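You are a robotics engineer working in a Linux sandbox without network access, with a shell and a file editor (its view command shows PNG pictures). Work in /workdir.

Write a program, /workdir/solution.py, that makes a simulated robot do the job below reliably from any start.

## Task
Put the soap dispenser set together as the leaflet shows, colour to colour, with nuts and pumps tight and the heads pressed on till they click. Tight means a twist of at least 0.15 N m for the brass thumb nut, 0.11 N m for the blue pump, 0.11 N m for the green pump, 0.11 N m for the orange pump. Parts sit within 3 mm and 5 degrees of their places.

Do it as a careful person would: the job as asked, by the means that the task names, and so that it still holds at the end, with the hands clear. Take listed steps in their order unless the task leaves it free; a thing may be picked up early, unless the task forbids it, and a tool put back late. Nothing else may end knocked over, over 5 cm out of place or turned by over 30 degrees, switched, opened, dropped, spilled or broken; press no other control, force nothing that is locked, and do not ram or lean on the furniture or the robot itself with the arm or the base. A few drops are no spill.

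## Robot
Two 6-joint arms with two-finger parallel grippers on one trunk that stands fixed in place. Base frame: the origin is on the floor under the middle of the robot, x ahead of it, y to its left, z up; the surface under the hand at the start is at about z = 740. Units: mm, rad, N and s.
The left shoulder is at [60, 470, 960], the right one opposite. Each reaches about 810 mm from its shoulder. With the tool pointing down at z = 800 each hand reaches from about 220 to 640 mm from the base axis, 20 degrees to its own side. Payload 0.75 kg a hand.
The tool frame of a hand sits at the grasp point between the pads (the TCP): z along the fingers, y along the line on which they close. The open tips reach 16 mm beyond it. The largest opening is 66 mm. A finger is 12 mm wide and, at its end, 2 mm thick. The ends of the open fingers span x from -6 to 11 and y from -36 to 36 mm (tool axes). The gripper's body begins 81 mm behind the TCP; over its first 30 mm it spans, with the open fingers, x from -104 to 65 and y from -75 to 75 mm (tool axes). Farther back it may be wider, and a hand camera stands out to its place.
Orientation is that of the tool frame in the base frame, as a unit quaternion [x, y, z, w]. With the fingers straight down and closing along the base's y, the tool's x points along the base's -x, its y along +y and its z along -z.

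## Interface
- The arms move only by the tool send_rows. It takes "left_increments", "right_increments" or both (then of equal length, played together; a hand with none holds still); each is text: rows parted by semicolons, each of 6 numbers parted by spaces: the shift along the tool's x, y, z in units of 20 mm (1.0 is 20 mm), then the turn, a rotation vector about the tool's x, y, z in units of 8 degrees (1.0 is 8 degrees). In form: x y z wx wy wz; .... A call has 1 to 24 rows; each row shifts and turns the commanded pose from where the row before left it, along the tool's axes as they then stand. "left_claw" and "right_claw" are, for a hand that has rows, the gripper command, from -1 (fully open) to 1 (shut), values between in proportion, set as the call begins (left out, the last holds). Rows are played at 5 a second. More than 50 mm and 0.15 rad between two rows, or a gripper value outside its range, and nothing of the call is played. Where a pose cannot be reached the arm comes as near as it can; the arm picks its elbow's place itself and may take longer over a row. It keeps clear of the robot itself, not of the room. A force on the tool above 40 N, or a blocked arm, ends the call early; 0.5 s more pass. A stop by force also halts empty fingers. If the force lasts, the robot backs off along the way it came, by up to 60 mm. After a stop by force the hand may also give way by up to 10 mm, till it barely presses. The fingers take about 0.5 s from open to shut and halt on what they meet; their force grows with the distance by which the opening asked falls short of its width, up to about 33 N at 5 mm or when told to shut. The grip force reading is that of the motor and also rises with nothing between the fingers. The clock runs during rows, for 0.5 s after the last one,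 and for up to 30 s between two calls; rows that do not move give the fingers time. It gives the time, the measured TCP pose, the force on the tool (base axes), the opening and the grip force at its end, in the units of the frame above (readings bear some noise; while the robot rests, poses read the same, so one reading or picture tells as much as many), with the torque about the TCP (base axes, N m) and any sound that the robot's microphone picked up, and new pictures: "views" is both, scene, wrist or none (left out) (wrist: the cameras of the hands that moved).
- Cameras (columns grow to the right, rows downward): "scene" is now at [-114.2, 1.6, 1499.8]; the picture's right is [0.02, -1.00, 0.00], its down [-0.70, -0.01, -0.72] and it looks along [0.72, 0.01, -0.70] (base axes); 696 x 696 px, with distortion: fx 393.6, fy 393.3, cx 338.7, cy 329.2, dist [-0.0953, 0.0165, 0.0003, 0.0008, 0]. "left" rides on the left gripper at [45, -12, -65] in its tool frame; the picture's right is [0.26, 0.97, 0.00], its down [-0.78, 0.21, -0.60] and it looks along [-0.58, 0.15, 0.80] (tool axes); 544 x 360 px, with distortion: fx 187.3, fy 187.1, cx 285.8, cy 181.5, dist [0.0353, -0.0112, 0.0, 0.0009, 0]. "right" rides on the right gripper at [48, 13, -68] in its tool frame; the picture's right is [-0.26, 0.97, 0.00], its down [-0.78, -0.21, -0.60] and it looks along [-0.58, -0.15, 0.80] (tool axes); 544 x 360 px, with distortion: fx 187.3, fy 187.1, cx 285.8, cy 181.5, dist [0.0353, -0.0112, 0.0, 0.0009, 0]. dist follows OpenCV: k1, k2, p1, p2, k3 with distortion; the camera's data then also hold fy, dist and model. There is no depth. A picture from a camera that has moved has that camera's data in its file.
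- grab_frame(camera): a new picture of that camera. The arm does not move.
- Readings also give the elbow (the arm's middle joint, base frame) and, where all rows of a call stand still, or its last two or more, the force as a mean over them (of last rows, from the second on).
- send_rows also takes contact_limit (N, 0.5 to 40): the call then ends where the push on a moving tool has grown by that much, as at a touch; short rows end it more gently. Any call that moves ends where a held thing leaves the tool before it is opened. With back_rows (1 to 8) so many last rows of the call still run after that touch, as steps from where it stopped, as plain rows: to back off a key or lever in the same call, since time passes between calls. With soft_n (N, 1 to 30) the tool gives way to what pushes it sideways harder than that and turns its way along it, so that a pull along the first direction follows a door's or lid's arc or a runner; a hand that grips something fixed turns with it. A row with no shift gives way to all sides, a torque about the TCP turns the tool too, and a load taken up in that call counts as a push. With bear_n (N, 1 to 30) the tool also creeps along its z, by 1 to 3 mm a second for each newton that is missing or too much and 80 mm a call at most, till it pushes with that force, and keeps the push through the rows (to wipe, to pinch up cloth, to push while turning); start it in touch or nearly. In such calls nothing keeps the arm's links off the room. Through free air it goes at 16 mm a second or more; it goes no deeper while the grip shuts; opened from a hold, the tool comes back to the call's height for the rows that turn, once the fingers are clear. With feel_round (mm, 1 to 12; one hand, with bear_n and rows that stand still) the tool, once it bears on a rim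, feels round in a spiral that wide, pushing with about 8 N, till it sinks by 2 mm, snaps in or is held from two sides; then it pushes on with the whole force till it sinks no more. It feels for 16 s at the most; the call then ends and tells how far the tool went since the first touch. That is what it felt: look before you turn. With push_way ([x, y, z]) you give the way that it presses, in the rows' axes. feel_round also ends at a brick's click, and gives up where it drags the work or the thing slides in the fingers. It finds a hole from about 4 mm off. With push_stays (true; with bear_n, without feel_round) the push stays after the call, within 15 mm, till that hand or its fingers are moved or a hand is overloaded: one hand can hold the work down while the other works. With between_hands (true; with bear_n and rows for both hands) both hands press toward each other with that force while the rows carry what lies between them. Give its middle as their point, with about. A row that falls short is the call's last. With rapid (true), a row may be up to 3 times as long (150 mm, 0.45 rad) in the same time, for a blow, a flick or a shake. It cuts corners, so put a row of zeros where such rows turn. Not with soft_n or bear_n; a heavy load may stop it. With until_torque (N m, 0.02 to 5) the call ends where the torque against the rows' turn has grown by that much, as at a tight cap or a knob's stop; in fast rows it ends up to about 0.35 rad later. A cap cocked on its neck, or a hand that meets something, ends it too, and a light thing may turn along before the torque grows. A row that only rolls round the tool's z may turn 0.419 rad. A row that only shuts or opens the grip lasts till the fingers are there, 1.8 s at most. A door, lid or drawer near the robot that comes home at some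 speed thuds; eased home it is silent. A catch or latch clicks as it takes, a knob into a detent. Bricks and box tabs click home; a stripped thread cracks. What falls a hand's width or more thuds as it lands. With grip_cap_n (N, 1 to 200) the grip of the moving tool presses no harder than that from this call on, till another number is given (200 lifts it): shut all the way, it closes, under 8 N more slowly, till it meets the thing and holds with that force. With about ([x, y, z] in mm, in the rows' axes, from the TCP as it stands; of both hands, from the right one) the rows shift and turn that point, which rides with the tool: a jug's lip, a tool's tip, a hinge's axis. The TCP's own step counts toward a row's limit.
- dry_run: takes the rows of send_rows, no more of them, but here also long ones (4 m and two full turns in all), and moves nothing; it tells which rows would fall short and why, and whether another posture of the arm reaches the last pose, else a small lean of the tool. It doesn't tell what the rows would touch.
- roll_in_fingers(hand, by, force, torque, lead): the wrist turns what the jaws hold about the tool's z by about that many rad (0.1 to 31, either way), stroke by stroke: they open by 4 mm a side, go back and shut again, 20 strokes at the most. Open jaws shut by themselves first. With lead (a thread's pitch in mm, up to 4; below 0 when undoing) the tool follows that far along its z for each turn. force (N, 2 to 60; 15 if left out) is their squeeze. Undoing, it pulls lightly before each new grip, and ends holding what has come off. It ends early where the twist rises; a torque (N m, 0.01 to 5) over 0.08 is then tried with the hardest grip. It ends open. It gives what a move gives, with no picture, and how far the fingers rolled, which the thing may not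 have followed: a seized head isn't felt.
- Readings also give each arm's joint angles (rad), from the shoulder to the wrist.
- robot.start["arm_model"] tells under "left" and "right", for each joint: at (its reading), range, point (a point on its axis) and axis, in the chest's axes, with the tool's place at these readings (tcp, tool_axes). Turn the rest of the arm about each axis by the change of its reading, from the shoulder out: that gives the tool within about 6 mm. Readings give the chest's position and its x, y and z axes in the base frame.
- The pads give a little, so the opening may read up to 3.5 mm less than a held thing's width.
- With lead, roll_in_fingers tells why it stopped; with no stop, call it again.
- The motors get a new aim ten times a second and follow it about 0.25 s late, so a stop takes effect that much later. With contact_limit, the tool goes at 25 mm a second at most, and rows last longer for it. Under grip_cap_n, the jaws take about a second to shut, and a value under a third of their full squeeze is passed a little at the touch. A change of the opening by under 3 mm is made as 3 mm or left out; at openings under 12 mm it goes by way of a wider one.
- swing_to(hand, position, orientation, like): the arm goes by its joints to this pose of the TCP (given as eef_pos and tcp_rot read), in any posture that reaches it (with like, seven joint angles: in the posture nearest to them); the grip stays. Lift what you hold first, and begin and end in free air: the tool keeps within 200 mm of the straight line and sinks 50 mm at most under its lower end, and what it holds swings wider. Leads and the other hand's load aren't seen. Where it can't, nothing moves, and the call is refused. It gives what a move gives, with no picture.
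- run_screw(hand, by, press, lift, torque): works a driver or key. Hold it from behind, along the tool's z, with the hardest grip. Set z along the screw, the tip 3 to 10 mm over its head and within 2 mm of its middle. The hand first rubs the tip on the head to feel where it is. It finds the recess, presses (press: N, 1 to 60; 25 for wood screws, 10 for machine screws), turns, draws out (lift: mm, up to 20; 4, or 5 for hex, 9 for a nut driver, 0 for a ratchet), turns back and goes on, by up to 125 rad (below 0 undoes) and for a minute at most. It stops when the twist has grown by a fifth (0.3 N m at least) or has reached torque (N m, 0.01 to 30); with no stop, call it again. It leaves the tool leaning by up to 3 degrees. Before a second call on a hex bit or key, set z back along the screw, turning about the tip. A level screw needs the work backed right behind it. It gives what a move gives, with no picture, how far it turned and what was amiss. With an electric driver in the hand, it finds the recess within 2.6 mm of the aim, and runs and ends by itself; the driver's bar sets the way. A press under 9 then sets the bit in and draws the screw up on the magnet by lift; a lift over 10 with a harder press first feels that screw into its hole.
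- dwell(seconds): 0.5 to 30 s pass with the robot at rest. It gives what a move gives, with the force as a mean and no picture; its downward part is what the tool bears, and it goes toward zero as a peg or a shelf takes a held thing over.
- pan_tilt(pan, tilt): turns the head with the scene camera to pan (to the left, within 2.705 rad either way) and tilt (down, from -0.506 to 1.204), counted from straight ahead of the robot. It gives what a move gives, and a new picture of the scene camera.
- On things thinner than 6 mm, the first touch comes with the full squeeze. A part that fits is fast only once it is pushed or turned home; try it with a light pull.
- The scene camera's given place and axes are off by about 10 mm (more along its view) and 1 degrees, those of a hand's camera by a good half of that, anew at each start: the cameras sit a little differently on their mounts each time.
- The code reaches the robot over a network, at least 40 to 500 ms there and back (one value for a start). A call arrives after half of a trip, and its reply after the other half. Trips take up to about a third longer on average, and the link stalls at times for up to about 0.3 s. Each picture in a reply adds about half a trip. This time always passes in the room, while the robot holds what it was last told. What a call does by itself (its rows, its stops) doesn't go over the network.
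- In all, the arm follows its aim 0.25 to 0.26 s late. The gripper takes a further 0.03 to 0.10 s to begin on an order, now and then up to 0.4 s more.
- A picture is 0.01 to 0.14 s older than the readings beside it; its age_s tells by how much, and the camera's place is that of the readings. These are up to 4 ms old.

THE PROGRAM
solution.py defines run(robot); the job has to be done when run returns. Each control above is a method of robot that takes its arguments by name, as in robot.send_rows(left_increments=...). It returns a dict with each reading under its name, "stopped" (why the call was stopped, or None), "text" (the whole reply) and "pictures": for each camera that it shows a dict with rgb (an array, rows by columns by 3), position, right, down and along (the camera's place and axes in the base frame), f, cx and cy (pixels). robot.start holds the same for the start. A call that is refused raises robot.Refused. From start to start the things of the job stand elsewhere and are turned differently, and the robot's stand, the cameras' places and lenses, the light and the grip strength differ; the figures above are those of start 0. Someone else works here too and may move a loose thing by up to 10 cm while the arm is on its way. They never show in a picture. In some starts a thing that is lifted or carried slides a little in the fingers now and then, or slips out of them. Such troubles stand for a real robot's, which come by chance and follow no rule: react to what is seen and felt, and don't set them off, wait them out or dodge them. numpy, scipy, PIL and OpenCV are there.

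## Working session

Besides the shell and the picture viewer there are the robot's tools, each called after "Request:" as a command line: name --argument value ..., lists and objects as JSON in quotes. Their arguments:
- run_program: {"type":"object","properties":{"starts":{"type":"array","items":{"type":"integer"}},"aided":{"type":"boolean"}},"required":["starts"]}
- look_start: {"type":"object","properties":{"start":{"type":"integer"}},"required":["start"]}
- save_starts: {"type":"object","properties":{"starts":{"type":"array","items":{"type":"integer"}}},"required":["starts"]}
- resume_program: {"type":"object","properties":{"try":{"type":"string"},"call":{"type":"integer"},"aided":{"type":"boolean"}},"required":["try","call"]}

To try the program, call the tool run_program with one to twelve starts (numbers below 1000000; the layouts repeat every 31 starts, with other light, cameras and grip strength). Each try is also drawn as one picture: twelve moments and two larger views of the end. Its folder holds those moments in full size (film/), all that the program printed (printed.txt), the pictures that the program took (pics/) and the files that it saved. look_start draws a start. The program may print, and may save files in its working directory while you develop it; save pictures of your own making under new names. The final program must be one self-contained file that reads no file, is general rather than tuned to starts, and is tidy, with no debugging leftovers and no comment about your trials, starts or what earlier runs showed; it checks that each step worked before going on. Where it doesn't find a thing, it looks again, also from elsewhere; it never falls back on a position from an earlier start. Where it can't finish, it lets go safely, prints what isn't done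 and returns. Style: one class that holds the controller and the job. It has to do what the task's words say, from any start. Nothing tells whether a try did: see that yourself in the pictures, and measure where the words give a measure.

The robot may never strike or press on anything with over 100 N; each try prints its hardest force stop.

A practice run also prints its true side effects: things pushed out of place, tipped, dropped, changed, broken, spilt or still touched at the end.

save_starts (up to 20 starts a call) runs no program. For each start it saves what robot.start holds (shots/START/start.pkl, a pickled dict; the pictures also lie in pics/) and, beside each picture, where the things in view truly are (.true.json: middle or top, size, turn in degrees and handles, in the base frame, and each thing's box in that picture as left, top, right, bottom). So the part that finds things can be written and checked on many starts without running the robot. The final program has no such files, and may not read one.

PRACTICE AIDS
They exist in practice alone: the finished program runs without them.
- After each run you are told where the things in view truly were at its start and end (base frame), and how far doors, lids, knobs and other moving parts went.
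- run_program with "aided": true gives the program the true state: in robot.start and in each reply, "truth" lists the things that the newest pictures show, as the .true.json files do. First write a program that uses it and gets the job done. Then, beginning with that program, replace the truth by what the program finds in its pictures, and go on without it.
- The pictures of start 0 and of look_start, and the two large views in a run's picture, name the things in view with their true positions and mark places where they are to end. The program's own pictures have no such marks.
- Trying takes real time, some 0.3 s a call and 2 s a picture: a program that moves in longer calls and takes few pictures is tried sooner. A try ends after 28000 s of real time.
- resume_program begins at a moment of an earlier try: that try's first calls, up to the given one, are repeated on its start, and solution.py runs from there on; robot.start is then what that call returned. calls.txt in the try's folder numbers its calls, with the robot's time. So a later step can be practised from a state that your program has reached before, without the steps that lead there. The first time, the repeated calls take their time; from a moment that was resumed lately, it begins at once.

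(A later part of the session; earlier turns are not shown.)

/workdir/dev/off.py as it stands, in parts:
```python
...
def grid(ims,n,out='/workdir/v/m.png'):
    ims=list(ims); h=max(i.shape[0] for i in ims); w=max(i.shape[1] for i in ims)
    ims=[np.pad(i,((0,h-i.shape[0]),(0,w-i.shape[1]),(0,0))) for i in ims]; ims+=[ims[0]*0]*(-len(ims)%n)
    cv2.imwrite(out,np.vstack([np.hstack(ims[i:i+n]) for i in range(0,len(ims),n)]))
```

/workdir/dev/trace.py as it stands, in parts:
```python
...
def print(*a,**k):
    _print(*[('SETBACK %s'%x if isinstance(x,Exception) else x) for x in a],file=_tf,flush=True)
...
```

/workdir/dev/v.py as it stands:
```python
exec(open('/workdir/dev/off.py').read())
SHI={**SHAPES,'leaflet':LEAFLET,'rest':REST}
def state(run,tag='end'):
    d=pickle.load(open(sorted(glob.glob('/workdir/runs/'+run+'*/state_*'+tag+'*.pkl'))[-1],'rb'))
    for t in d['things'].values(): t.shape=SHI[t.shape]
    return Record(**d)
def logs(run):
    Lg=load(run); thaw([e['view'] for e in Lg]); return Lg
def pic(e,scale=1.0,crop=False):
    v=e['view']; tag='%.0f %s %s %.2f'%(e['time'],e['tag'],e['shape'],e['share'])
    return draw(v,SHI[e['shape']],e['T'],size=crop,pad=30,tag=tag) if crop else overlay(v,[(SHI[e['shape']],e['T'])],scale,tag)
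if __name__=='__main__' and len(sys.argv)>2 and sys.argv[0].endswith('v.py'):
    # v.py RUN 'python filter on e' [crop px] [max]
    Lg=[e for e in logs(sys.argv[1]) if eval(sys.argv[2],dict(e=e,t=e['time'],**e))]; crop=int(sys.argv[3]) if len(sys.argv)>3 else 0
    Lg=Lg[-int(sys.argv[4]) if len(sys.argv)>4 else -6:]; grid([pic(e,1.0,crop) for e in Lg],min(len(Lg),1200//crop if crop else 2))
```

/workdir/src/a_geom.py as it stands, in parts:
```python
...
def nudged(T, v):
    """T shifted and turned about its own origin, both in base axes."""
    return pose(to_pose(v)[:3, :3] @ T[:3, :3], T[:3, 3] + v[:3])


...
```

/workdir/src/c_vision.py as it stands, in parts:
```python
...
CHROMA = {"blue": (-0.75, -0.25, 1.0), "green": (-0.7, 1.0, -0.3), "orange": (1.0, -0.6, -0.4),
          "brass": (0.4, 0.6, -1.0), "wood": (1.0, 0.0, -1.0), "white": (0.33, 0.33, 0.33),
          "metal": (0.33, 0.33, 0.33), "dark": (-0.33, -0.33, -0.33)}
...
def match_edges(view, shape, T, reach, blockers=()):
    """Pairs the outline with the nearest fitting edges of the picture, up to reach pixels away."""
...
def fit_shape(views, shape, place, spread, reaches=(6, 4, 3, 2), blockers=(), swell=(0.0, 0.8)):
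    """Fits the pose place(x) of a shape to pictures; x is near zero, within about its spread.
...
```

```bash
cd /workdir && head -75 runs/047_start2/trace.txt | cut -c1-170
```

```text
 217 REACH_FOR blue pump right c16 w12 tilt39 e0.79
 254  refit blue pump 0.88/0.0 d [-0.2  1.3 -1.5] err [-0.5  2.9 -1.6] l89/88
 258  refit blue pump 0.93/0.1 d [ 0.  -0.6  0.5] err [-0.6  2.3 -1. ] l89/88
 258  refit stand 0.37/1.0 d [-0.3 -0.5  0.1] err [-1.   0.6 -0.1] l0/0
 262 grip 0.82/0.9 gap 10.4 d [-0.1  0.5 -0.2] [0. 0. 1.] err [-0.2  1.4 -0.7] l90/88
 267 grip 0.37/0.9 gap 10.4 d [-0.6 -4.4 -1. ] [-8. -4.  4.] err [ 3.4  1.1 -1.5] l85/88
 267 LAY_DOWN right c10 w12 tilt34 e1.34
 274  grip 0.36/0.6 gap 10.4 d [2.  3.6 4. ] [ 8. -6. -5.] err [-1.5  1.8 -7. ] l82/91
 285  refit blue pump 0.89/-0.2 d [-2.5 -3.1 -1.6] err [-1.2  0.9 -1.3] l89/88
 285 REACH_FOR orange bottle left c1 w22 tilt30 e2.77
 300  refit orange bottle 0.80/0.2 d [0.2 0.1 0.1] err [-0.5  1.   1.8] l0/0
 303  refit orange bottle 0.82/0.1 d [ 0.8  0.5 -0.9] err [0.3 1.5 0.9] l0/0
 303  refit blue bottle 0.74/-0.1 d [ 2.9 -0.2  0. ] err [2.8 0.5 1.2] l0/0
 303  refit green bottle 0.39/0.0 d [ 2.3 -0.9 -0.1] err [1.3 0.5 0. ] l1/0
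 308 grip 0.80/0.9 gap 20.5 d [-0.2 -0.2  1. ] [1. 0. 0.] err [0.6 1.7 0.1] l0/0
 311 grip 0.75/1.1 gap 20.6 d [-0.6 -0.   0.8] [0. 0. 0.] err [0.8 1.8 0.2] l1/0
 311 SEAT orange bottle left c1 w22 tilt30 e1.06
 317  grip 0.71/1.1 gap 20.6 d [ 0.  -0.  -0.2] [0. 0. 0.] err [-0.3  0.  -2.7] l0/1
 317  refit stand 0.77/-0.2 d [-0.8  0.4 -0.2] err [-1.8  1.  -0.3] l0/0
 320  grip 0.73/0.9 gap 20.6 d [-0.1  0.1 -0. ] [-0.  0. -0.] err [-0.1 -0.5 -3.1] l0/0
 320  refit stand 0.84/-0.1 d [ 0.3 -0.4 -0.6] err [-1.5  0.6 -0.9] l0/0
 325  peck [-0.1  1.   2.9]
 330  LEAVE left orange bottle
 334   refit stand 0.82/-0.1 d [-0.7  0.3  0.3] err [-2.2  1.  -0.6] l0/0
 334   refit orange bottle 0.84/0.0 d [ 0.7 -0.2  0.1] err [-1.9  0.5 -0.4] l1/0
 334 DONE orange bottle [ 0.  1. 70.] yaw 181.0 tilt 0 stand [468.0, 50.0] -90.0 real 403
 334 REACH_FOR green bottle left c1 w22 tilt19 e2.49
 341  refit green bottle 0.48/0.1 d [-1.6 -0.6 -0.5] err [-0.4  0.3 -0.5] l0/0
 343  refit green bottle 0.50/-0.0 d [ 0.2 -0.1  0.4] err [-0.3  0.4 -0. ] l0/0
 343  refit neck bar 0.87/-0.5 d [0.1 1.  0.2] err [-0.3  2.  -0.1] l0/0
 343  refit rest 0.60/-0.5 d [-0.1  4.1  0.2] err [-0.6  5.  -0.1] l0/0
 348 grip 0.32/-0.1 gap 20.8 d [-0.5  0.5  0.5] [ 0.  1. -0.] err [ 0.3  1.  -0.3] l1/0
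 352 grip 0.41/-0.1 gap 20.8 d [-0.7  0.1  0.4] [0. 0. 0.] err [ 0.2 -0.5  0.2] l1/1
 352 SEAT green bottle left c1 w22 tilt21 e1.10
 360  grip 0.58/0.3 gap 20.8 d [ 0.8 -0.4  0.2] [-1. -0. -0.] err [ 0.2  1.2 -2.3] l1/1
 360  refit stand 0.82/0.2 d [ 1.3  0.7 -0.9] err [-0.8  1.8 -1.5] l0/0
 363  grip 0.59/0.3 gap 20.8 d [-0.2  0.4  0.1] [ 0.  0. -1.] err [ 0.   1.6 -2.3] l1/0
 363  refit stand 0.84/0.4 d [-0.   0.2 -0.1] err [-0.8  2.  -1.6] l0/0
 368  peck [-0.7 -0.2  5.6]
 373  LEAVE left green bottle
 377   refit stand 0.82/0.2 d [-0.5 -0.5  0.6] err [-1.3  1.5 -1. ] l0/0
 377   refit green bottle 0.75/0.2 d [-0.2 -0.2 -1.6] err [-0.8  1.1 -2.4] l1/0
 377 DONE green bottle [ 0.  0. 70.] yaw -2.0 tilt 0 stand [468.0, 50.0] -90.0 real 448
 377 REACH_FOR blue bottle left c1 w22 tilt10 e2.15
 382  refit blue bottle 0.80/-0.1 d [-3.7  0.5 -0.1] err [-0.9  1.   1.1] l0/0
 385  refit blue bottle 0.84/0.0 d [ 0.2 -0.1 -0.8] err [-0.7  0.8  0.3] l0/0
 385  refit left nut 0.89/-0.0 d [-0.2  0.1 -0.2] err [-0.8  1.1 -0.4] l0/0
 390 grip 0.71/-0.6 gap 19.4 d [-3.   0.3  3.5] [1. 2. 2.] err [ 1.3  0.6 -2.6] l2/0
 395 grip 0.75/-0.7 gap 19.4 d [-0.3 -0.1  0.5] [-0.  0. -0.] err [ 1.9  0.1 -3. ] l2/0
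 395 SEAT blue bottle left c1 w22 tilt12 e1.27
 401  grip 0.72/-0.5 gap 19.4 d [-0.1  0.2 -0.4] [-0.  0. -0.] err [-0.9 -0.5 -3.5] l0/2
 401  refit stand 0.32/1.7 d [0. 0. 0.] err [-1.3  1.5 -1. ] l0/0
SETBACK the stand isn't where it was
 401 RECOVER
 405  SEARCH stand
 411   grip 0.69/-0.6 gap 19.4 d [ 0.1  0.  -0.1] [ 0. -0.  0.] err [-2.  -0.1 -3.6] l27/25
 414   grip 0.72/-0.8 gap 19.3 d [-0.3 -0.1  0.1] [-0.  0.  0.] err [-1.4  0.1 -4. ] l41/39
 419   grip 0.76/-0.5 gap 19.3 d [ 0.2 -0.   0.1] [ 0. -0. -0.] err [-0.9  0.  -3.6] l42/40
 428   grip 0.67/-0.4 gap 19.3 d [ 0.4  0.6 -0. ] [ 0. -1. -1.] err [ 1.1  0.7 -4.1] l14/13
 434   grip 0.80/-0.6 gap 19.3 d [-0.5 -0.4  0.2] [-0.  1.  1.] err [ 0.6  0.8 -4.4] l12/10
 465 SEAT blue bottle left c4 w22 tilt12 e1.27
 472  grip 0.71/-0.5 gap 19.3 d [ 0.1 -0.1 -0.3] [-0.  0. -0.] err [-1.2 -0.9 -2.6] l1/2
 472  refit stand 0.65/-0.0 d [ 0.  -0.9 -0. ] err [-0.5  0.3 -0.1] l0/0
 475  grip 0.79/-0.6 gap 19.3 d [-0.2  0.2 -0. ] [ 0.  0. -0.] err [-1.3 -0.7 -3.2] l0/2
 475  refit stand 0.63/0.1 d [-0.4 -0.1 -0.4] err [-0.9  0.2 -0.5] l0/0
 480  peck [-2.2  2.4  3.9]
 484  LEAVE left blue bottle
 488   refit stand 0.60/1.0 d [1.6 0.6 0.3] err [ 0.5  0.9 -0.2] l0/0
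 488   refit blue bottle 0.89/0.3 d [-1.5  0.5 -0.9] err [-1.7  1.3 -0.9] l0/0
 488 DONE blue bottle [ 0.  0. 70.] yaw -1.0 tilt 0 stand [468.0, 50.0] -90.0 real 594
 488 REACH_FOR neck bar left c4 w42 tilt18 e1.73
 496  refit neck bar 0.97/0.1 d [-0.6 -0.8 -1.1] err [-1.   1.1 -1.2] l0/0
 498  refit neck bar 0.98/0.1 d [ 0.  -0.2 -0.4] err [-1.   0.9 -1.7] l0/0
 498  refit blue pump 0.81/-0.2 d [ 1.1 -1.3 -1.4] err [-0.1 -0.3 -3.5] l88/88
 498  refit orange head 0.80/0.2 d [-0.1  0.2 -1.3] err [-1.   1.4 -0.6] l1/0
```

```bash
cd /workdir && awk '$1>=630 && $1<=1010' runs/047_start2/trace.txt | cut -c1-150 | head -70; echo; awk '$1>=355 && $1<=375' runs/047_start12/trace.txt | cut -c1-150; cat runs/047_start2/printed.txt | tail -5; ls runs/047_start2
```

```text
 634 SEAT neck bar left c7 w42 tilt18 e1.08
 640  grip 0.42/0.1 gap 42.6 d [-0.4  0.1 -0.4] [ 0.  3. -2.] err [-0.7 -1.2 -0.9] l3/16
 640  refit stand 0.68/0.1 d [-0.8  2.2 -0.2] err [-1.5  3.6 -0.4] l0/0
 643  grip 0.48/0.9 gap 42.7 d [ 2.1  0.2 -2.2] [-7. -2.  0.] err [-1.1  1.2  0. ] l7/15
 643  refit stand 0.68/-1.2 d [-1.   1.2 -0.2] err [-2.5  4.7 -0.6] l0/0
 650 RECOVER
 662  SEARCH neck bar
 708   refit stand 0.84/0.1 d [ 1.7 -3.9 -0.9] err [-0.9  0.9 -1.5] l0/0
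 708   refit neck bar 0.17/0.1 d [0. 0. 0.] err [-67.5  -7.3 106.7] l0/180
 708   refit neck bar 0.28/-0.2 d [0. 0. 0.] err [-54.7  -1.  116.6] l2/180
 708 MAKE_WAY neck bar
 708  REACH_FOR right nut left c10 w24 tilt55 e1.08
 727   refit right nut 0.75/0.2 d [-1.4  1.6  0.4] err [-2.4  2.9 -0.3] l0/0
 730   refit right nut 0.77/0.4 d [ 0.3 -0.8 -0.6] err [-2.1  2.  -0.9] l0/0
 736  grip 0.53/0.3 gap 23.2 d [-0.2 -0.9  0.1] [ 1. -1. -1.] err [-3.   1.5 -1.7] l1/0
 742  grip 0.49/0.2 gap 23.2 d [-0.2 -0.1  0.2] [ 0.  2. -0.] err [-2.7  1.6 -0.9] l2/0
 742  LAY_DOWN left c8 w24 tilt56 e1.20
 747   grip 0.52/0.3 gap 23.2 d [ 0.   0.  -0.1] [-0. -2.  0.] err [-1.6  2.  -1.4] l3/2
 757   refit right nut 0.74/0.0 d [2.3 0.5 0.1] err [1.3 2.5 0.6] l0/0
 757 MAKE_WAY neck bar
 757  REACH_FOR orange pump right c11 w12 tilt15 e1.68
 780   refit orange pump 0.04/0.1 d [0. 0. 0.] err [46.2 51.1 -1.2] l90/91
 780 RECOVER
 785  SEARCH orange pump
 830 MAKE_WAY neck bar
 830  REACH_FOR orange head left c8 w26 tilt19 e1.73
 846   refit orange head 0.86/0.1 d [-0.7 -0.1 -0.4] err [-1.7  1.5 -1. ] l1/0
 849   refit orange head 0.93/0.2 d [ 0.1  0.4 -0.9] err [-1.6  1.9 -1.9] l1/0
 849   refit stand 0.83/-0.0 d [-0.3 -0.1  1.8] err [-1.1  0.7  0.3] l0/0
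 849   refit blue pump 0.75/-0.1 d [-1.5  0.6 -1. ] err [-1.9  0.3 -4.7] l87/88
 849   refit rest 0.88/1.2 d [-0.8  6.7  0.5] err [-0.6  6.6  0.5] l0/0
 854  grip 0.85/0.7 gap 24.5 d [-0.2  0.5  1.2] [-1. -1.  1.] err [-2.5  1.  -3. ] l1/0
 858  grip 0.83/0.8 gap 24.5 d [-0.1 -0.1  0.7] [ 0. -1. -0.] err [-1.3  1.3 -3.5] l2/0
 858  LAY_DOWN left c6 w26 tilt22 e1.97
 864   grip 0.89/0.9 gap 24.5 d [-0.1 -0.1  0. ] [-1. -0.  0.] err [-0.   0.7 -3.6] l0/3
 874   refit orange head 0.86/0.1 d [-1.7  2.1 -0.4] err [-0.9  0.8  0.1] l0/0
 874 MAKE_WAY neck bar
 874  REACH_FOR blue pump left c9 w30 tilt9 e1.03
 889   refit blue pump 0.89/-0.3 d [0.5 0.9 1.1] err [-1.2  1.2 -3.4] l88/88
 892   refit blue pump 0.91/-0.3 d [0. 0. 0.] err [-1.2  1.2 -3.4] l87/88
 892   refit rest 0.11/1.6 d [0. 0. 0.] err [-0.6  6.6  0.5] l0/0
 900  grip 0.63/-0.1 gap 0.0 d [ 0.  0. -0.] [0. 0. 0.] err [-1.2  1.2 -3.4] l87/88
 900 RECOVER
 908  SEARCH blue pump
 947 MAKE_WAY neck bar
 947  REACH_FOR blue pump left c9 w30 tilt2 e1.20
 970   refit blue pump 0.89/-0.2 d [-0.2  1.1 -0.9] err [-0.9  2.1 -3.2] l88/88
 972   refit blue pump 0.93/-0.3 d [-0.1 -0.1  0.5] err [-1.1  2.  -2.8] l88/88
 972   refit rest 0.61/1.6 d [-0.3 -7.2 -0.3] err [-0.9 -0.6  0.2] l0/0
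 981  grip 0.88/-0.2 gap 0.0 d [-0.  0. -0.] [0. 0. 0.] err [-1.1  2.  -1.8] l88/88
 981 RECOVER
 989  SEARCH blue pump

 357   refit stand 0.85/0.1 d [-0.4 -0.4  0.2] err [-4.2 -4.9 -0.1] l0/0
 357   refit blue bottle 0.88/0.5 d [ 0.5 -0.9 -1.1] err [-4.2 -5.5 -0.9] l0/0
 357 DONE blue bottle [ 1.  0. 70.] yaw 178.0 tilt 0 stand [468.0, 100.0] -90.0 real 451
 357 REACH_FOR neck bar left c3 w42 tilt9 e1.96
 363  refit neck bar 0.97/0.1 d [ 0.  -0.6 -0.7] err [-4.1 -4.1 -1.7] l0/0
 365  refit neck bar 0.98/0.1 d [0.1 0.1 0.5] err [-4.1 -4.  -1.2] l0/0
 365  refit rest 0.50/-0.6 d [-0.1 -2.1  0.9] err [-4.3 -5.5 -0. ] l0/0
 370 grip 0.95/0.1 gap 41.3 d [-0.1 -0.1 -0.1] [ 0.  0. -0.] err [-3.9 -4.5 -1.1] l0/0
 372 RECOVER
3 done; real 1284
calls.txt
film
film.png
log.pkl
pics
printed.txt
solution.py
state_00217.1_keep_in_reach_blue_pump.pkl
state_00217.1_keep_in_reach_left_nut.pkl
state_00217.1_keep_in_reach_right_nut.pkl
state_00284.9_fit_orange_bottle.pkl
state_00284.9_keep_in_reach_blue_head.pkl
state_00284.9_keep_in_reach_green_head.pkl
state_00284.9_keep_in_reach_green_pump.pkl
state_00284.9_keep_in_reach_orange_head.pkl
state_00284.9_keep_in_reach_orange_pump.pkl
state_00334.3_fit_green_bottle.pkl
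state_00377.1_fit_blue_bottle.pkl
state_00401.1_recover.pkl
state_00488.2_fit_neck_bar.pkl
state_00513.6_recover.pkl
state_00576.0_recover.pkl
state_00650.2_recover.pkl
state_00779.9_recover.pkl
state_00899.9_recover.pkl
state_00980.9_recover.pkl
state_01182.4_recover.pkl
state_01189.1_end.pkl
trace.txt
```

```bash
cd /workdir && python dev/v.py 047_start2 '880<t<1000' 0 4; python - <<'E'
exec(open('/workdir/dev/v.py').read().split("if __name__")[0])
for e in logs('047_start2'):
    if 600<e['time']<1000: print(e['time'],e['tag'],e['shape'],round(e['share'],2))
E
grep -A12 -E '^ *[0-9]+ +(89[0-9]|900)\.' runs/047_start2/calls.txt | cut -c1-200 | head -12
```

```text
708.0 part neck bar 0.17
708.0 part neck bar 0.28
779.9 part orange pump 0.04
477 890.9 s send_rows
478 891.9 s send_rows
479 894.2 s send_rows
480 895.3 s send_rows
481 896.4 s send_rows
482 897.4 s send_rows
483 898.9 s send_rows
484 899.9 s send_rows
485 901.6 s send_rows
486 903.0 s send_rows
487 904.9 s send_rows
488 908.1 s send_rowsTraceback (most recent call last):
  File "/workdir/dev/v.py", line 15, in <module>
    Lg=Lg[-int(sys.argv[4]) if len(sys.argv)>4 else -6:]; grid([pic(e,1.0,crop) for e in Lg],min(len(Lg),1200//crop if crop else 2))
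                                                          ~~~~^^^^^^^^^^^^^^^^^^^^^^^^^^^^^^^^^^^^^^^^^^^^^^^^^^^^^^^^^^^^^^^^^^^^^^
  File "<string>", line 27, in grid
ValueError: max() iterable argument is empty
```

View /workdir/runs/047_start2/film.png

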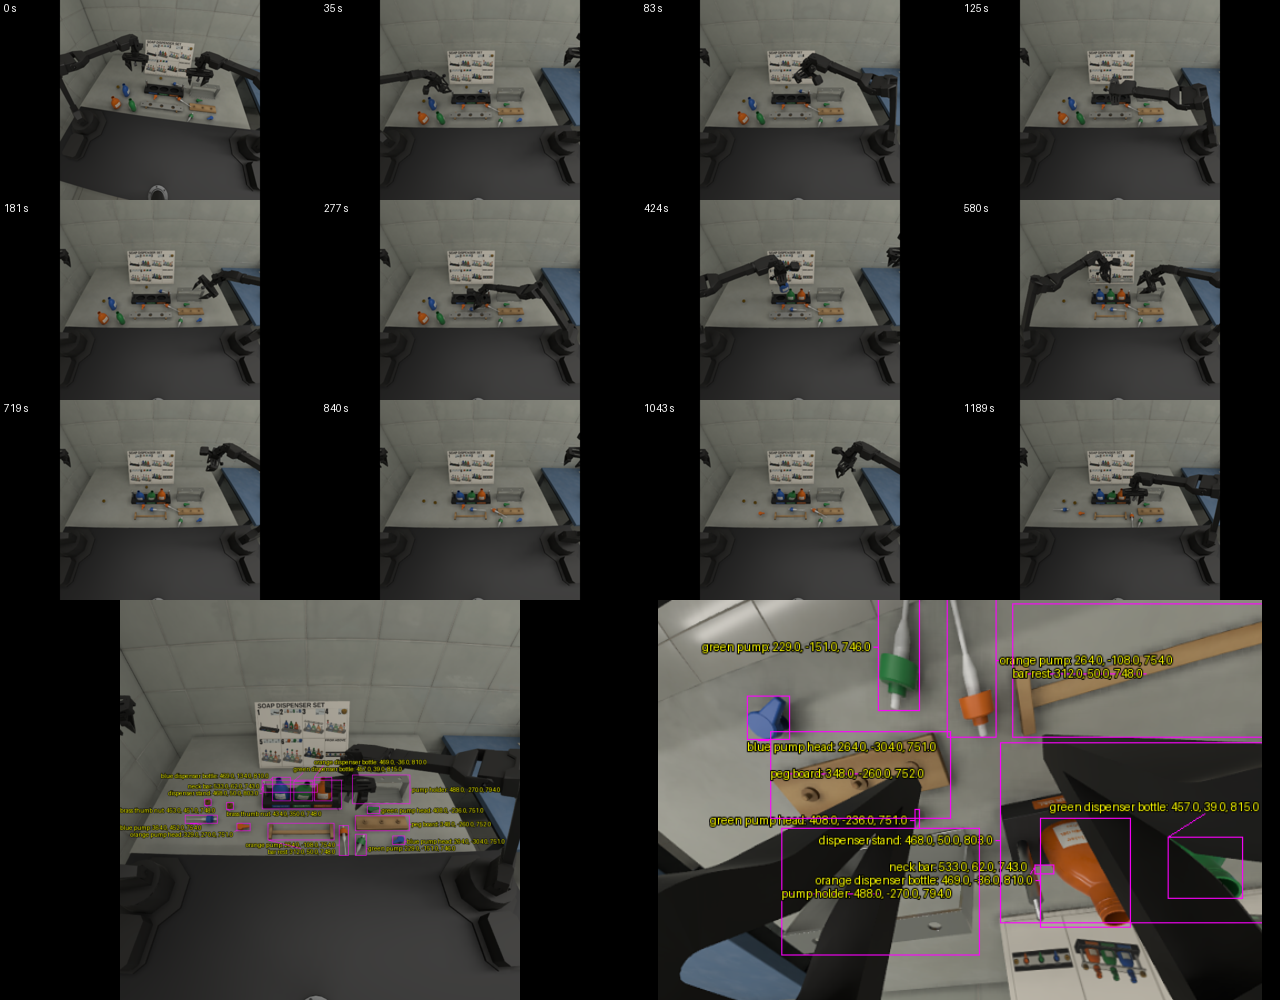

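```bash
cd /workdir && for s in 2 3 6 4; do echo == $s; awk '$1>=370 && $1<=660' runs/047_start$s/trace.txt | grep -E 'grip.*gap 4' | awk '{printf "%s:%s:%s ",$1,$3,$NF} END{print ""}'; done; python - <<'E'
exec(open('/workdir/dev/v.py').read().split("if __name__")[0])
for r in ('047_start2','047_start3','047_start4','047_start6','047_start7','047_start12'):
  print(r,[(int(e['time']),e['tag'],e['shape'][:9],round(e['share'],2)) for e in logs(r) if e['tag']=='grip'][:30])
E
```

```text
== 2
505:0.89/0.2:l0/0 510:0.78/0.2:l1/1 514:0.73/0.2:l1/1 524:0.82/0.1:l33/33 530:0.73/0.1:l48/48 537:0.89/0.1:l3/3 540:0.66/0.1:l3/3 545:0.78/0.2:l42/42 576:0.77/0.2:l1/1 592:0.81/0.1:l33/33 595:0.72/0.2:l48/47 600:0.75/0.1:l48/47 608:0.86/0.1:l3/3 611:0.66/0.2:l3/2 640:0.42/0.1:l3/16 643:0.48/0.9:l7/15 
== 3
392:0.69/0.1:l0/0 395:0.72/-0.2:l2/1 399:0.65/-0.0:l1/1 408:0.64/0.2:l29/29 412:0.74/0.1:l25/25 420:0.53/-0.0:l59/59 422:0.59/0.2:l59/59 427:0.58/0.1:l59/59 456:0.60/0.0:l1/1 473:0.54/0.2:l72/72 478:0.56/0.2:l71/70 480:0.56/0.8:l68/63 485:0.88/0.2:l63/63 493:0.67/0.1:l28/28 518:0.63/0.1:l0/1 535:0.54/0.2:l78/78 541:0.52/0.3:l76/76 543:0.67/0.3:l63/63 548:0.88/0.2:l63/63 556:0.68/0.1:l28/28 582:0.59/0.3:l1/0 604:0.61/0.1:l0/0 606:0.77/-0.1:l1/1 608:0.70/0.0:l0/0 626:0.65/0.1:l0/0 629:0.60/-0.0:l2/0 631:0.80/0.1:l1/1 649:0.65/0.1:l0/0 651:0.71/-0.2:l2/1 653:0.75/-0.0:l1/1 
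== 6
373:0.68/-0.1:l1/0 376:0.57/0.7:l1/0 382:0.84/0.0:l1/1 394:0.65/0.2:l59/59 400:0.61/-0.0:l59/59 402:0.59/0.2:l58/59 411:0.67/-0.0:l29/29 414:0.54/-0.1:l30/29 445:0.89/0.0:l1/1 472:0.74/-0.2:l63/64 475:0.68/-0.0:l63/63 482:0.78/0.2:l4/4 484:0.65/0.4:l4/4 512:0.64/-0.0:l1/0 536:0.62/-0.1:l1/0 539:0.73/0.5:l1/0 542:0.64/0.0:l1/1 562:0.70/-0.0:l0/0 565:0.54/0.1:l1/0 568:0.63/0.0:l1/1 588:0.69/-0.0:l0/0 591:0.65/0.5:l1/0 594:0.60/-0.0:l1/1 614:0.69/-0.1:l0/0 618:0.56/0.6:l1/1 620:0.62/0.0:l1/1 651:0.72/0.1:l0/0 656:0.42/0.0:l0/1 659:0.36/-0.0:l1/1 
== 4
522:0.96/0.0:l0/0 525:0.92/0.1:l0/0 530:0.66/0.2:l0/0 543:0.52/0.2:l42/41 546:0.84/0.1:l41/41 552:0.70/0.1:l37/37 557:0.84/0.1:l4/4 563:0.71/0.1:l37/37 568:0.67/0.2:l0/1 581:0.65/0.1:l37/37 583:0.71/0.1:l37/37 589:0.83/0.1:l41/40 596:0.80/0.1:l14/13 599:0.48/0.2:l19/20 603:0.67/0.2:l11/10 609:0.81/0.1:l26/25 614:0.54/0.1:l37/36 618:0.77/0.1:l37/37 624:0.73/0.1:l13/14 631:0.50/0.1:l37/37 635:0.52/0.2:l37/37 641:0.79/0.1:l26/26 646:0.71/0.1:l41/41 655:0.56/0.2:l26/25 660:0.86/0.2:l22/22 
047_start2 [(267, 'grip', 'blue pump', np.float64(0.37)), (273, 'grip', 'blue pump', np.float64(0.36)), (348, 'grip', 'green bot', np.float64(0.32))]
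047_start3 [(313, 'grip', 'green bot', np.float64(0.22)), (316, 'grip', 'green bot', np.float64(0.26)), (322, 'grip', 'green bot', np.float64(0.21)), (325, 'grip', 'green bot', np.float64(0.22)), (829, 'grip', 'neck bar', np.float64(0.39))]
047_start4 [(449, 'grip', 'green bot', np.float64(0.22)), (453, 'grip', 'green bot', np.float64(0.3))]
047_start6 [(293, 'grip', 'green bot', np.float64(0.32)), (299, 'grip', 'green bot', np.float64(0.31)), (304, 'grip', 'green bot', np.float64(0.36)), (308, 'grip', 'green bot', np.float64(0.3)), (659, 'grip', 'neck bar', np.float64(0.36)), (728, 'grip', 'neck bar', np.float64(0.36)), (794, 'grip', 'neck bar', np.float64(0.39))]
047_start7 [(367, 'grip', 'green bot', np.float64(0.25)), (371, 'grip', 'green bot', np.float64(0.22)), (377, 'grip', 'green bot', np.float64(0.39))]
047_start12 [(293, 'grip', 'green bot', np.float64(0.28)), (296, 'grip', 'green bot', np.float64(0.24))]
```

```bash
cd /workdir && python - <<'E'
exec(open('/workdir/dev/v.py').read().split("if __name__")[0])
ims=[]
for r,t in (('047_start3',316),('047_start7',371),('047_start6',659),('047_start2',267)):
    e=[e for e in logs(r) if e['tag']=='grip' and int(e['time'])==t][0]; ims.append(pic(e))
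grid(ims,2)
E
```

```text
(no output)
```

View /workdir/v/m.png

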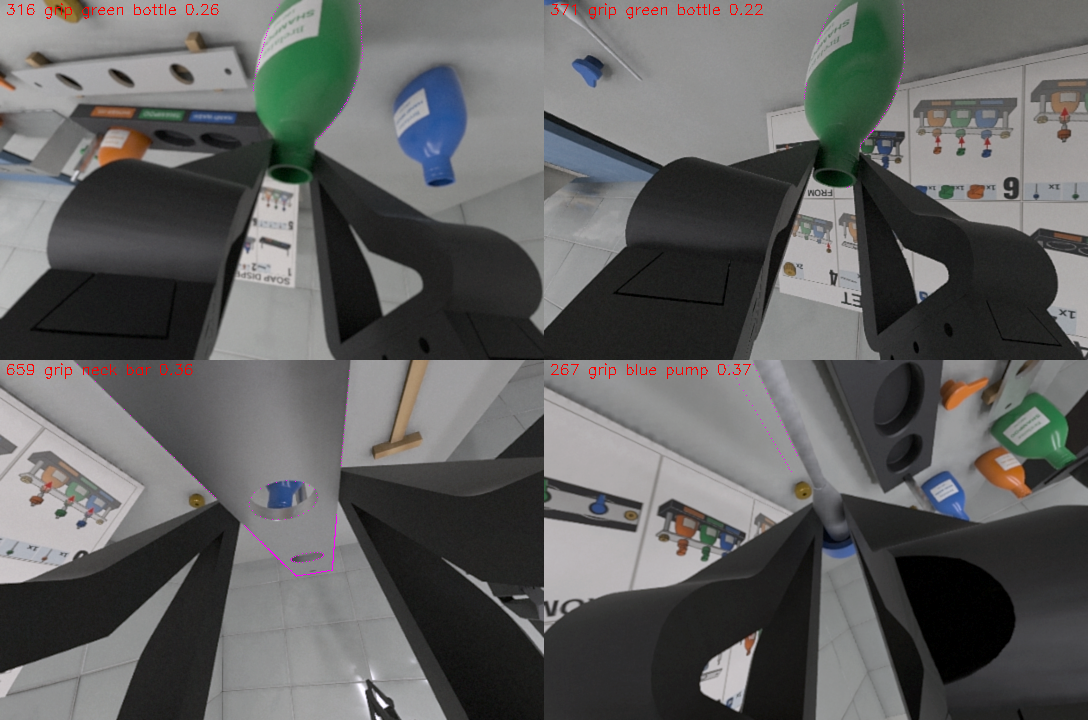

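```bash
cd /workdir && python - <<'E'
exec(open('/workdir/dev/v.py').read().split("if __name__")[0])
ims=[]
for r,t in (('047_start3',316),('047_start7',371),('047_start6',299)):
    e=[e for e in logs(r) if e['tag']=='grip' and int(e['time'])==t][0]; ims.append(pic(e,crop=400))
    m=match_edges(e['view'],SHI[e['shape']],e['T'],3)
    print(np.c_[m.points[:,2],m.weight,m.offset][::5].round(1).T)
grid(ims,3)
E
```

```text
[[ 58.4  72.   66.9  62.3  56.    5.    0.   49.9  40.1  30.4  20.7  10.9  52.2  42.4  32.7  23.   13.2  86.   82.5  75.1  72.   86.   91.6 100.1]
 [  1.    0.5   0.3   0.3   0.4   0.2   0.6   0.9   0.    0.    0.1   0.1   0.3   0.2   0.2   0.2   0.1   0.6   0.5   0.4   0.4   0.5   0.3   0.5]
 [ -0.1   0.9   0.4  -0.5  -2.5   2.    0.1  -1.   -2.8  -1.6   0.1  -3.2  -2.    0.4   0.8   0.3   0.7  -0.1  -0.4   0.9   1.1  -0.6  -1.3  -1.4]]
[[ 56.   61.6  62.5   5.    0.    1.9  71.1  64.   51.8  41.8  31.8  21.8  11.8   8.2  76.8  80.   72.   88.3  86.  120. ]
 [  0.7   0.9   0.2   0.    0.4   0.5   0.3   0.3   0.2   0.1   0.1   0.1   0.1   0.    0.4   0.3   0.3   0.1   0.1   0.8]
 [  0.1   0.4  -0.6   0.7  -0.3   0.9   0.7  -0.   -0.8   0.6   1.5   2.5   1.1   2.4   0.7   0.1   0.9  -2.4  -2.9   0.1]]
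[[ 64.   59.2  65.6  72.   56.9  65.2  56.    5.    0.   47.1  38.1  29.1  20.1  11.1  53.1  44.1  35.1  26.1  17.1   8.1  72.4  78.4  81.2  79.   74.5  87.   91.9  92.3  87.3 120.   98.9
  120.  120.  120. ]
 [  1.    0.9   1.    0.9   0.5   0.4   0.4   0.4   0.7   0.    0.    0.    0.3   0.    0.3   0.2   0.2   0.2   0.3   0.2   0.5   0.4   0.4   0.5   0.9   0.9   1.    0.4   0.5   0.2   0.4
    0.4   0.1   0.1]
 [  0.2  -0.3   0.5   1.   -0.9  -0.5  -1.8   1.8   0.4  -3.2  -1.9   2.2  -0.9  -2.8  -1.2   0.6   1.5   1.8   2.    0.2   0.2   0.5   0.7   1.8   0.7   0.3   0.    0.4   0.    0.2  -0.2
   -0.8   0.3   1. ]]
```

View /workdir/v/m.png

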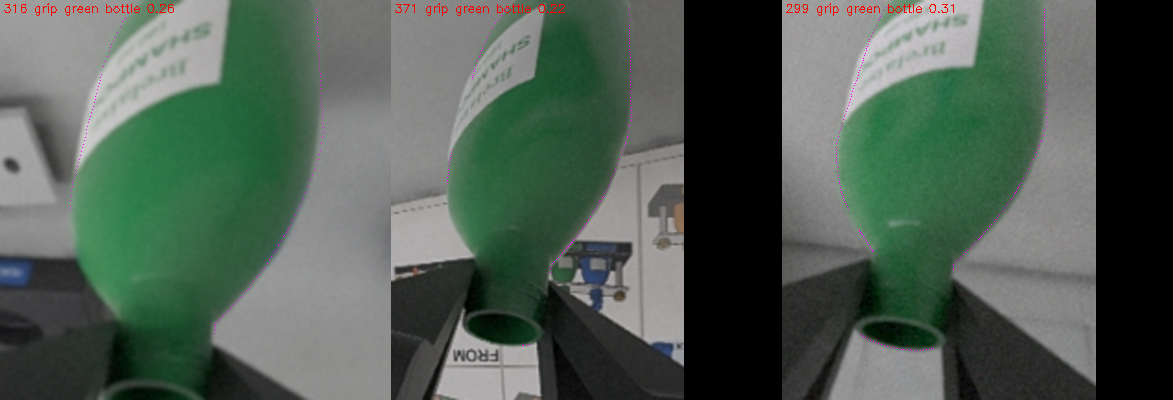

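```bash
cd /workdir && python - <<'E'
exec(open('/workdir/dev/v.py').read().split("if __name__")[0])
import itertools
E=[e for r in ('047_start3','047_start7','047_start6','047_start4','047_start12','047_start2','047_start9','047_start0') for e in logs(r) if e['shape'].startswith('green') and e['share']>.15]
print(len(E))
for c in ((-0.7,1,-0.3),(-1.1,1.6,-0.5),(-1.2,1.5,-0.6),(-1.3,1.4,-0.6),(-1.3,1.3,-0.7)):
    CHROMA['green']=c; out=[]
    for e in E:
        e['view'].layers={}
        f=fit_shape([e['view']],SHI[e['shape']],lambda x:nudged(e['T'],x),(1,1,1,.02,.03,.02),(8,5,3,2))
        out.append(f.share)
    print(c,np.round(out,2),np.mean(out).round(2))
E
```

```text
23
(-0.7, 1, -0.3) [0.23 0.27 0.2  0.22 0.24 0.22 0.38 0.33 0.34 0.35 0.3  0.23 0.29 0.38 0.33 0.26 0.34 0.21 0.34 0.32 0.33 0.34 0.37] 0.3
(-1.1, 1.6, -0.5) [0.44 0.49 0.39 0.39 0.49 0.45 0.59 0.52 0.53 0.55 0.5  0.48 0.56 0.52 0.52 0.5  0.51 0.33 0.57 0.54 0.51 0.56 0.59] 0.5
(-1.2, 1.5, -0.6) [0.56 0.58 0.58 0.54 0.62 0.62 0.74 0.62 0.69 0.63 0.59 0.73 0.76 0.56 0.57 0.62 0.63 0.25 0.67 0.6  0.68 0.69 0.69] 0.62
(-1.3, 1.4, -0.6) [0.61 0.63 0.6  0.57 0.64 0.66 0.73 0.64 0.72 0.61 0.6  0.78 0.76 0.56 0.57 0.63 0.69 0.25 0.7  0.61 0.7  0.69 0.66] 0.64
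(-1.3, 1.3, -0.7) [0.64 0.66 0.61 0.57 0.68 0.67 0.72 0.64 0.73 0.58 0.59 0.79 0.74 0.59 0.6  0.67 0.73 0.3  0.68 0.58 0.71 0.68 0.66] 0.65
```

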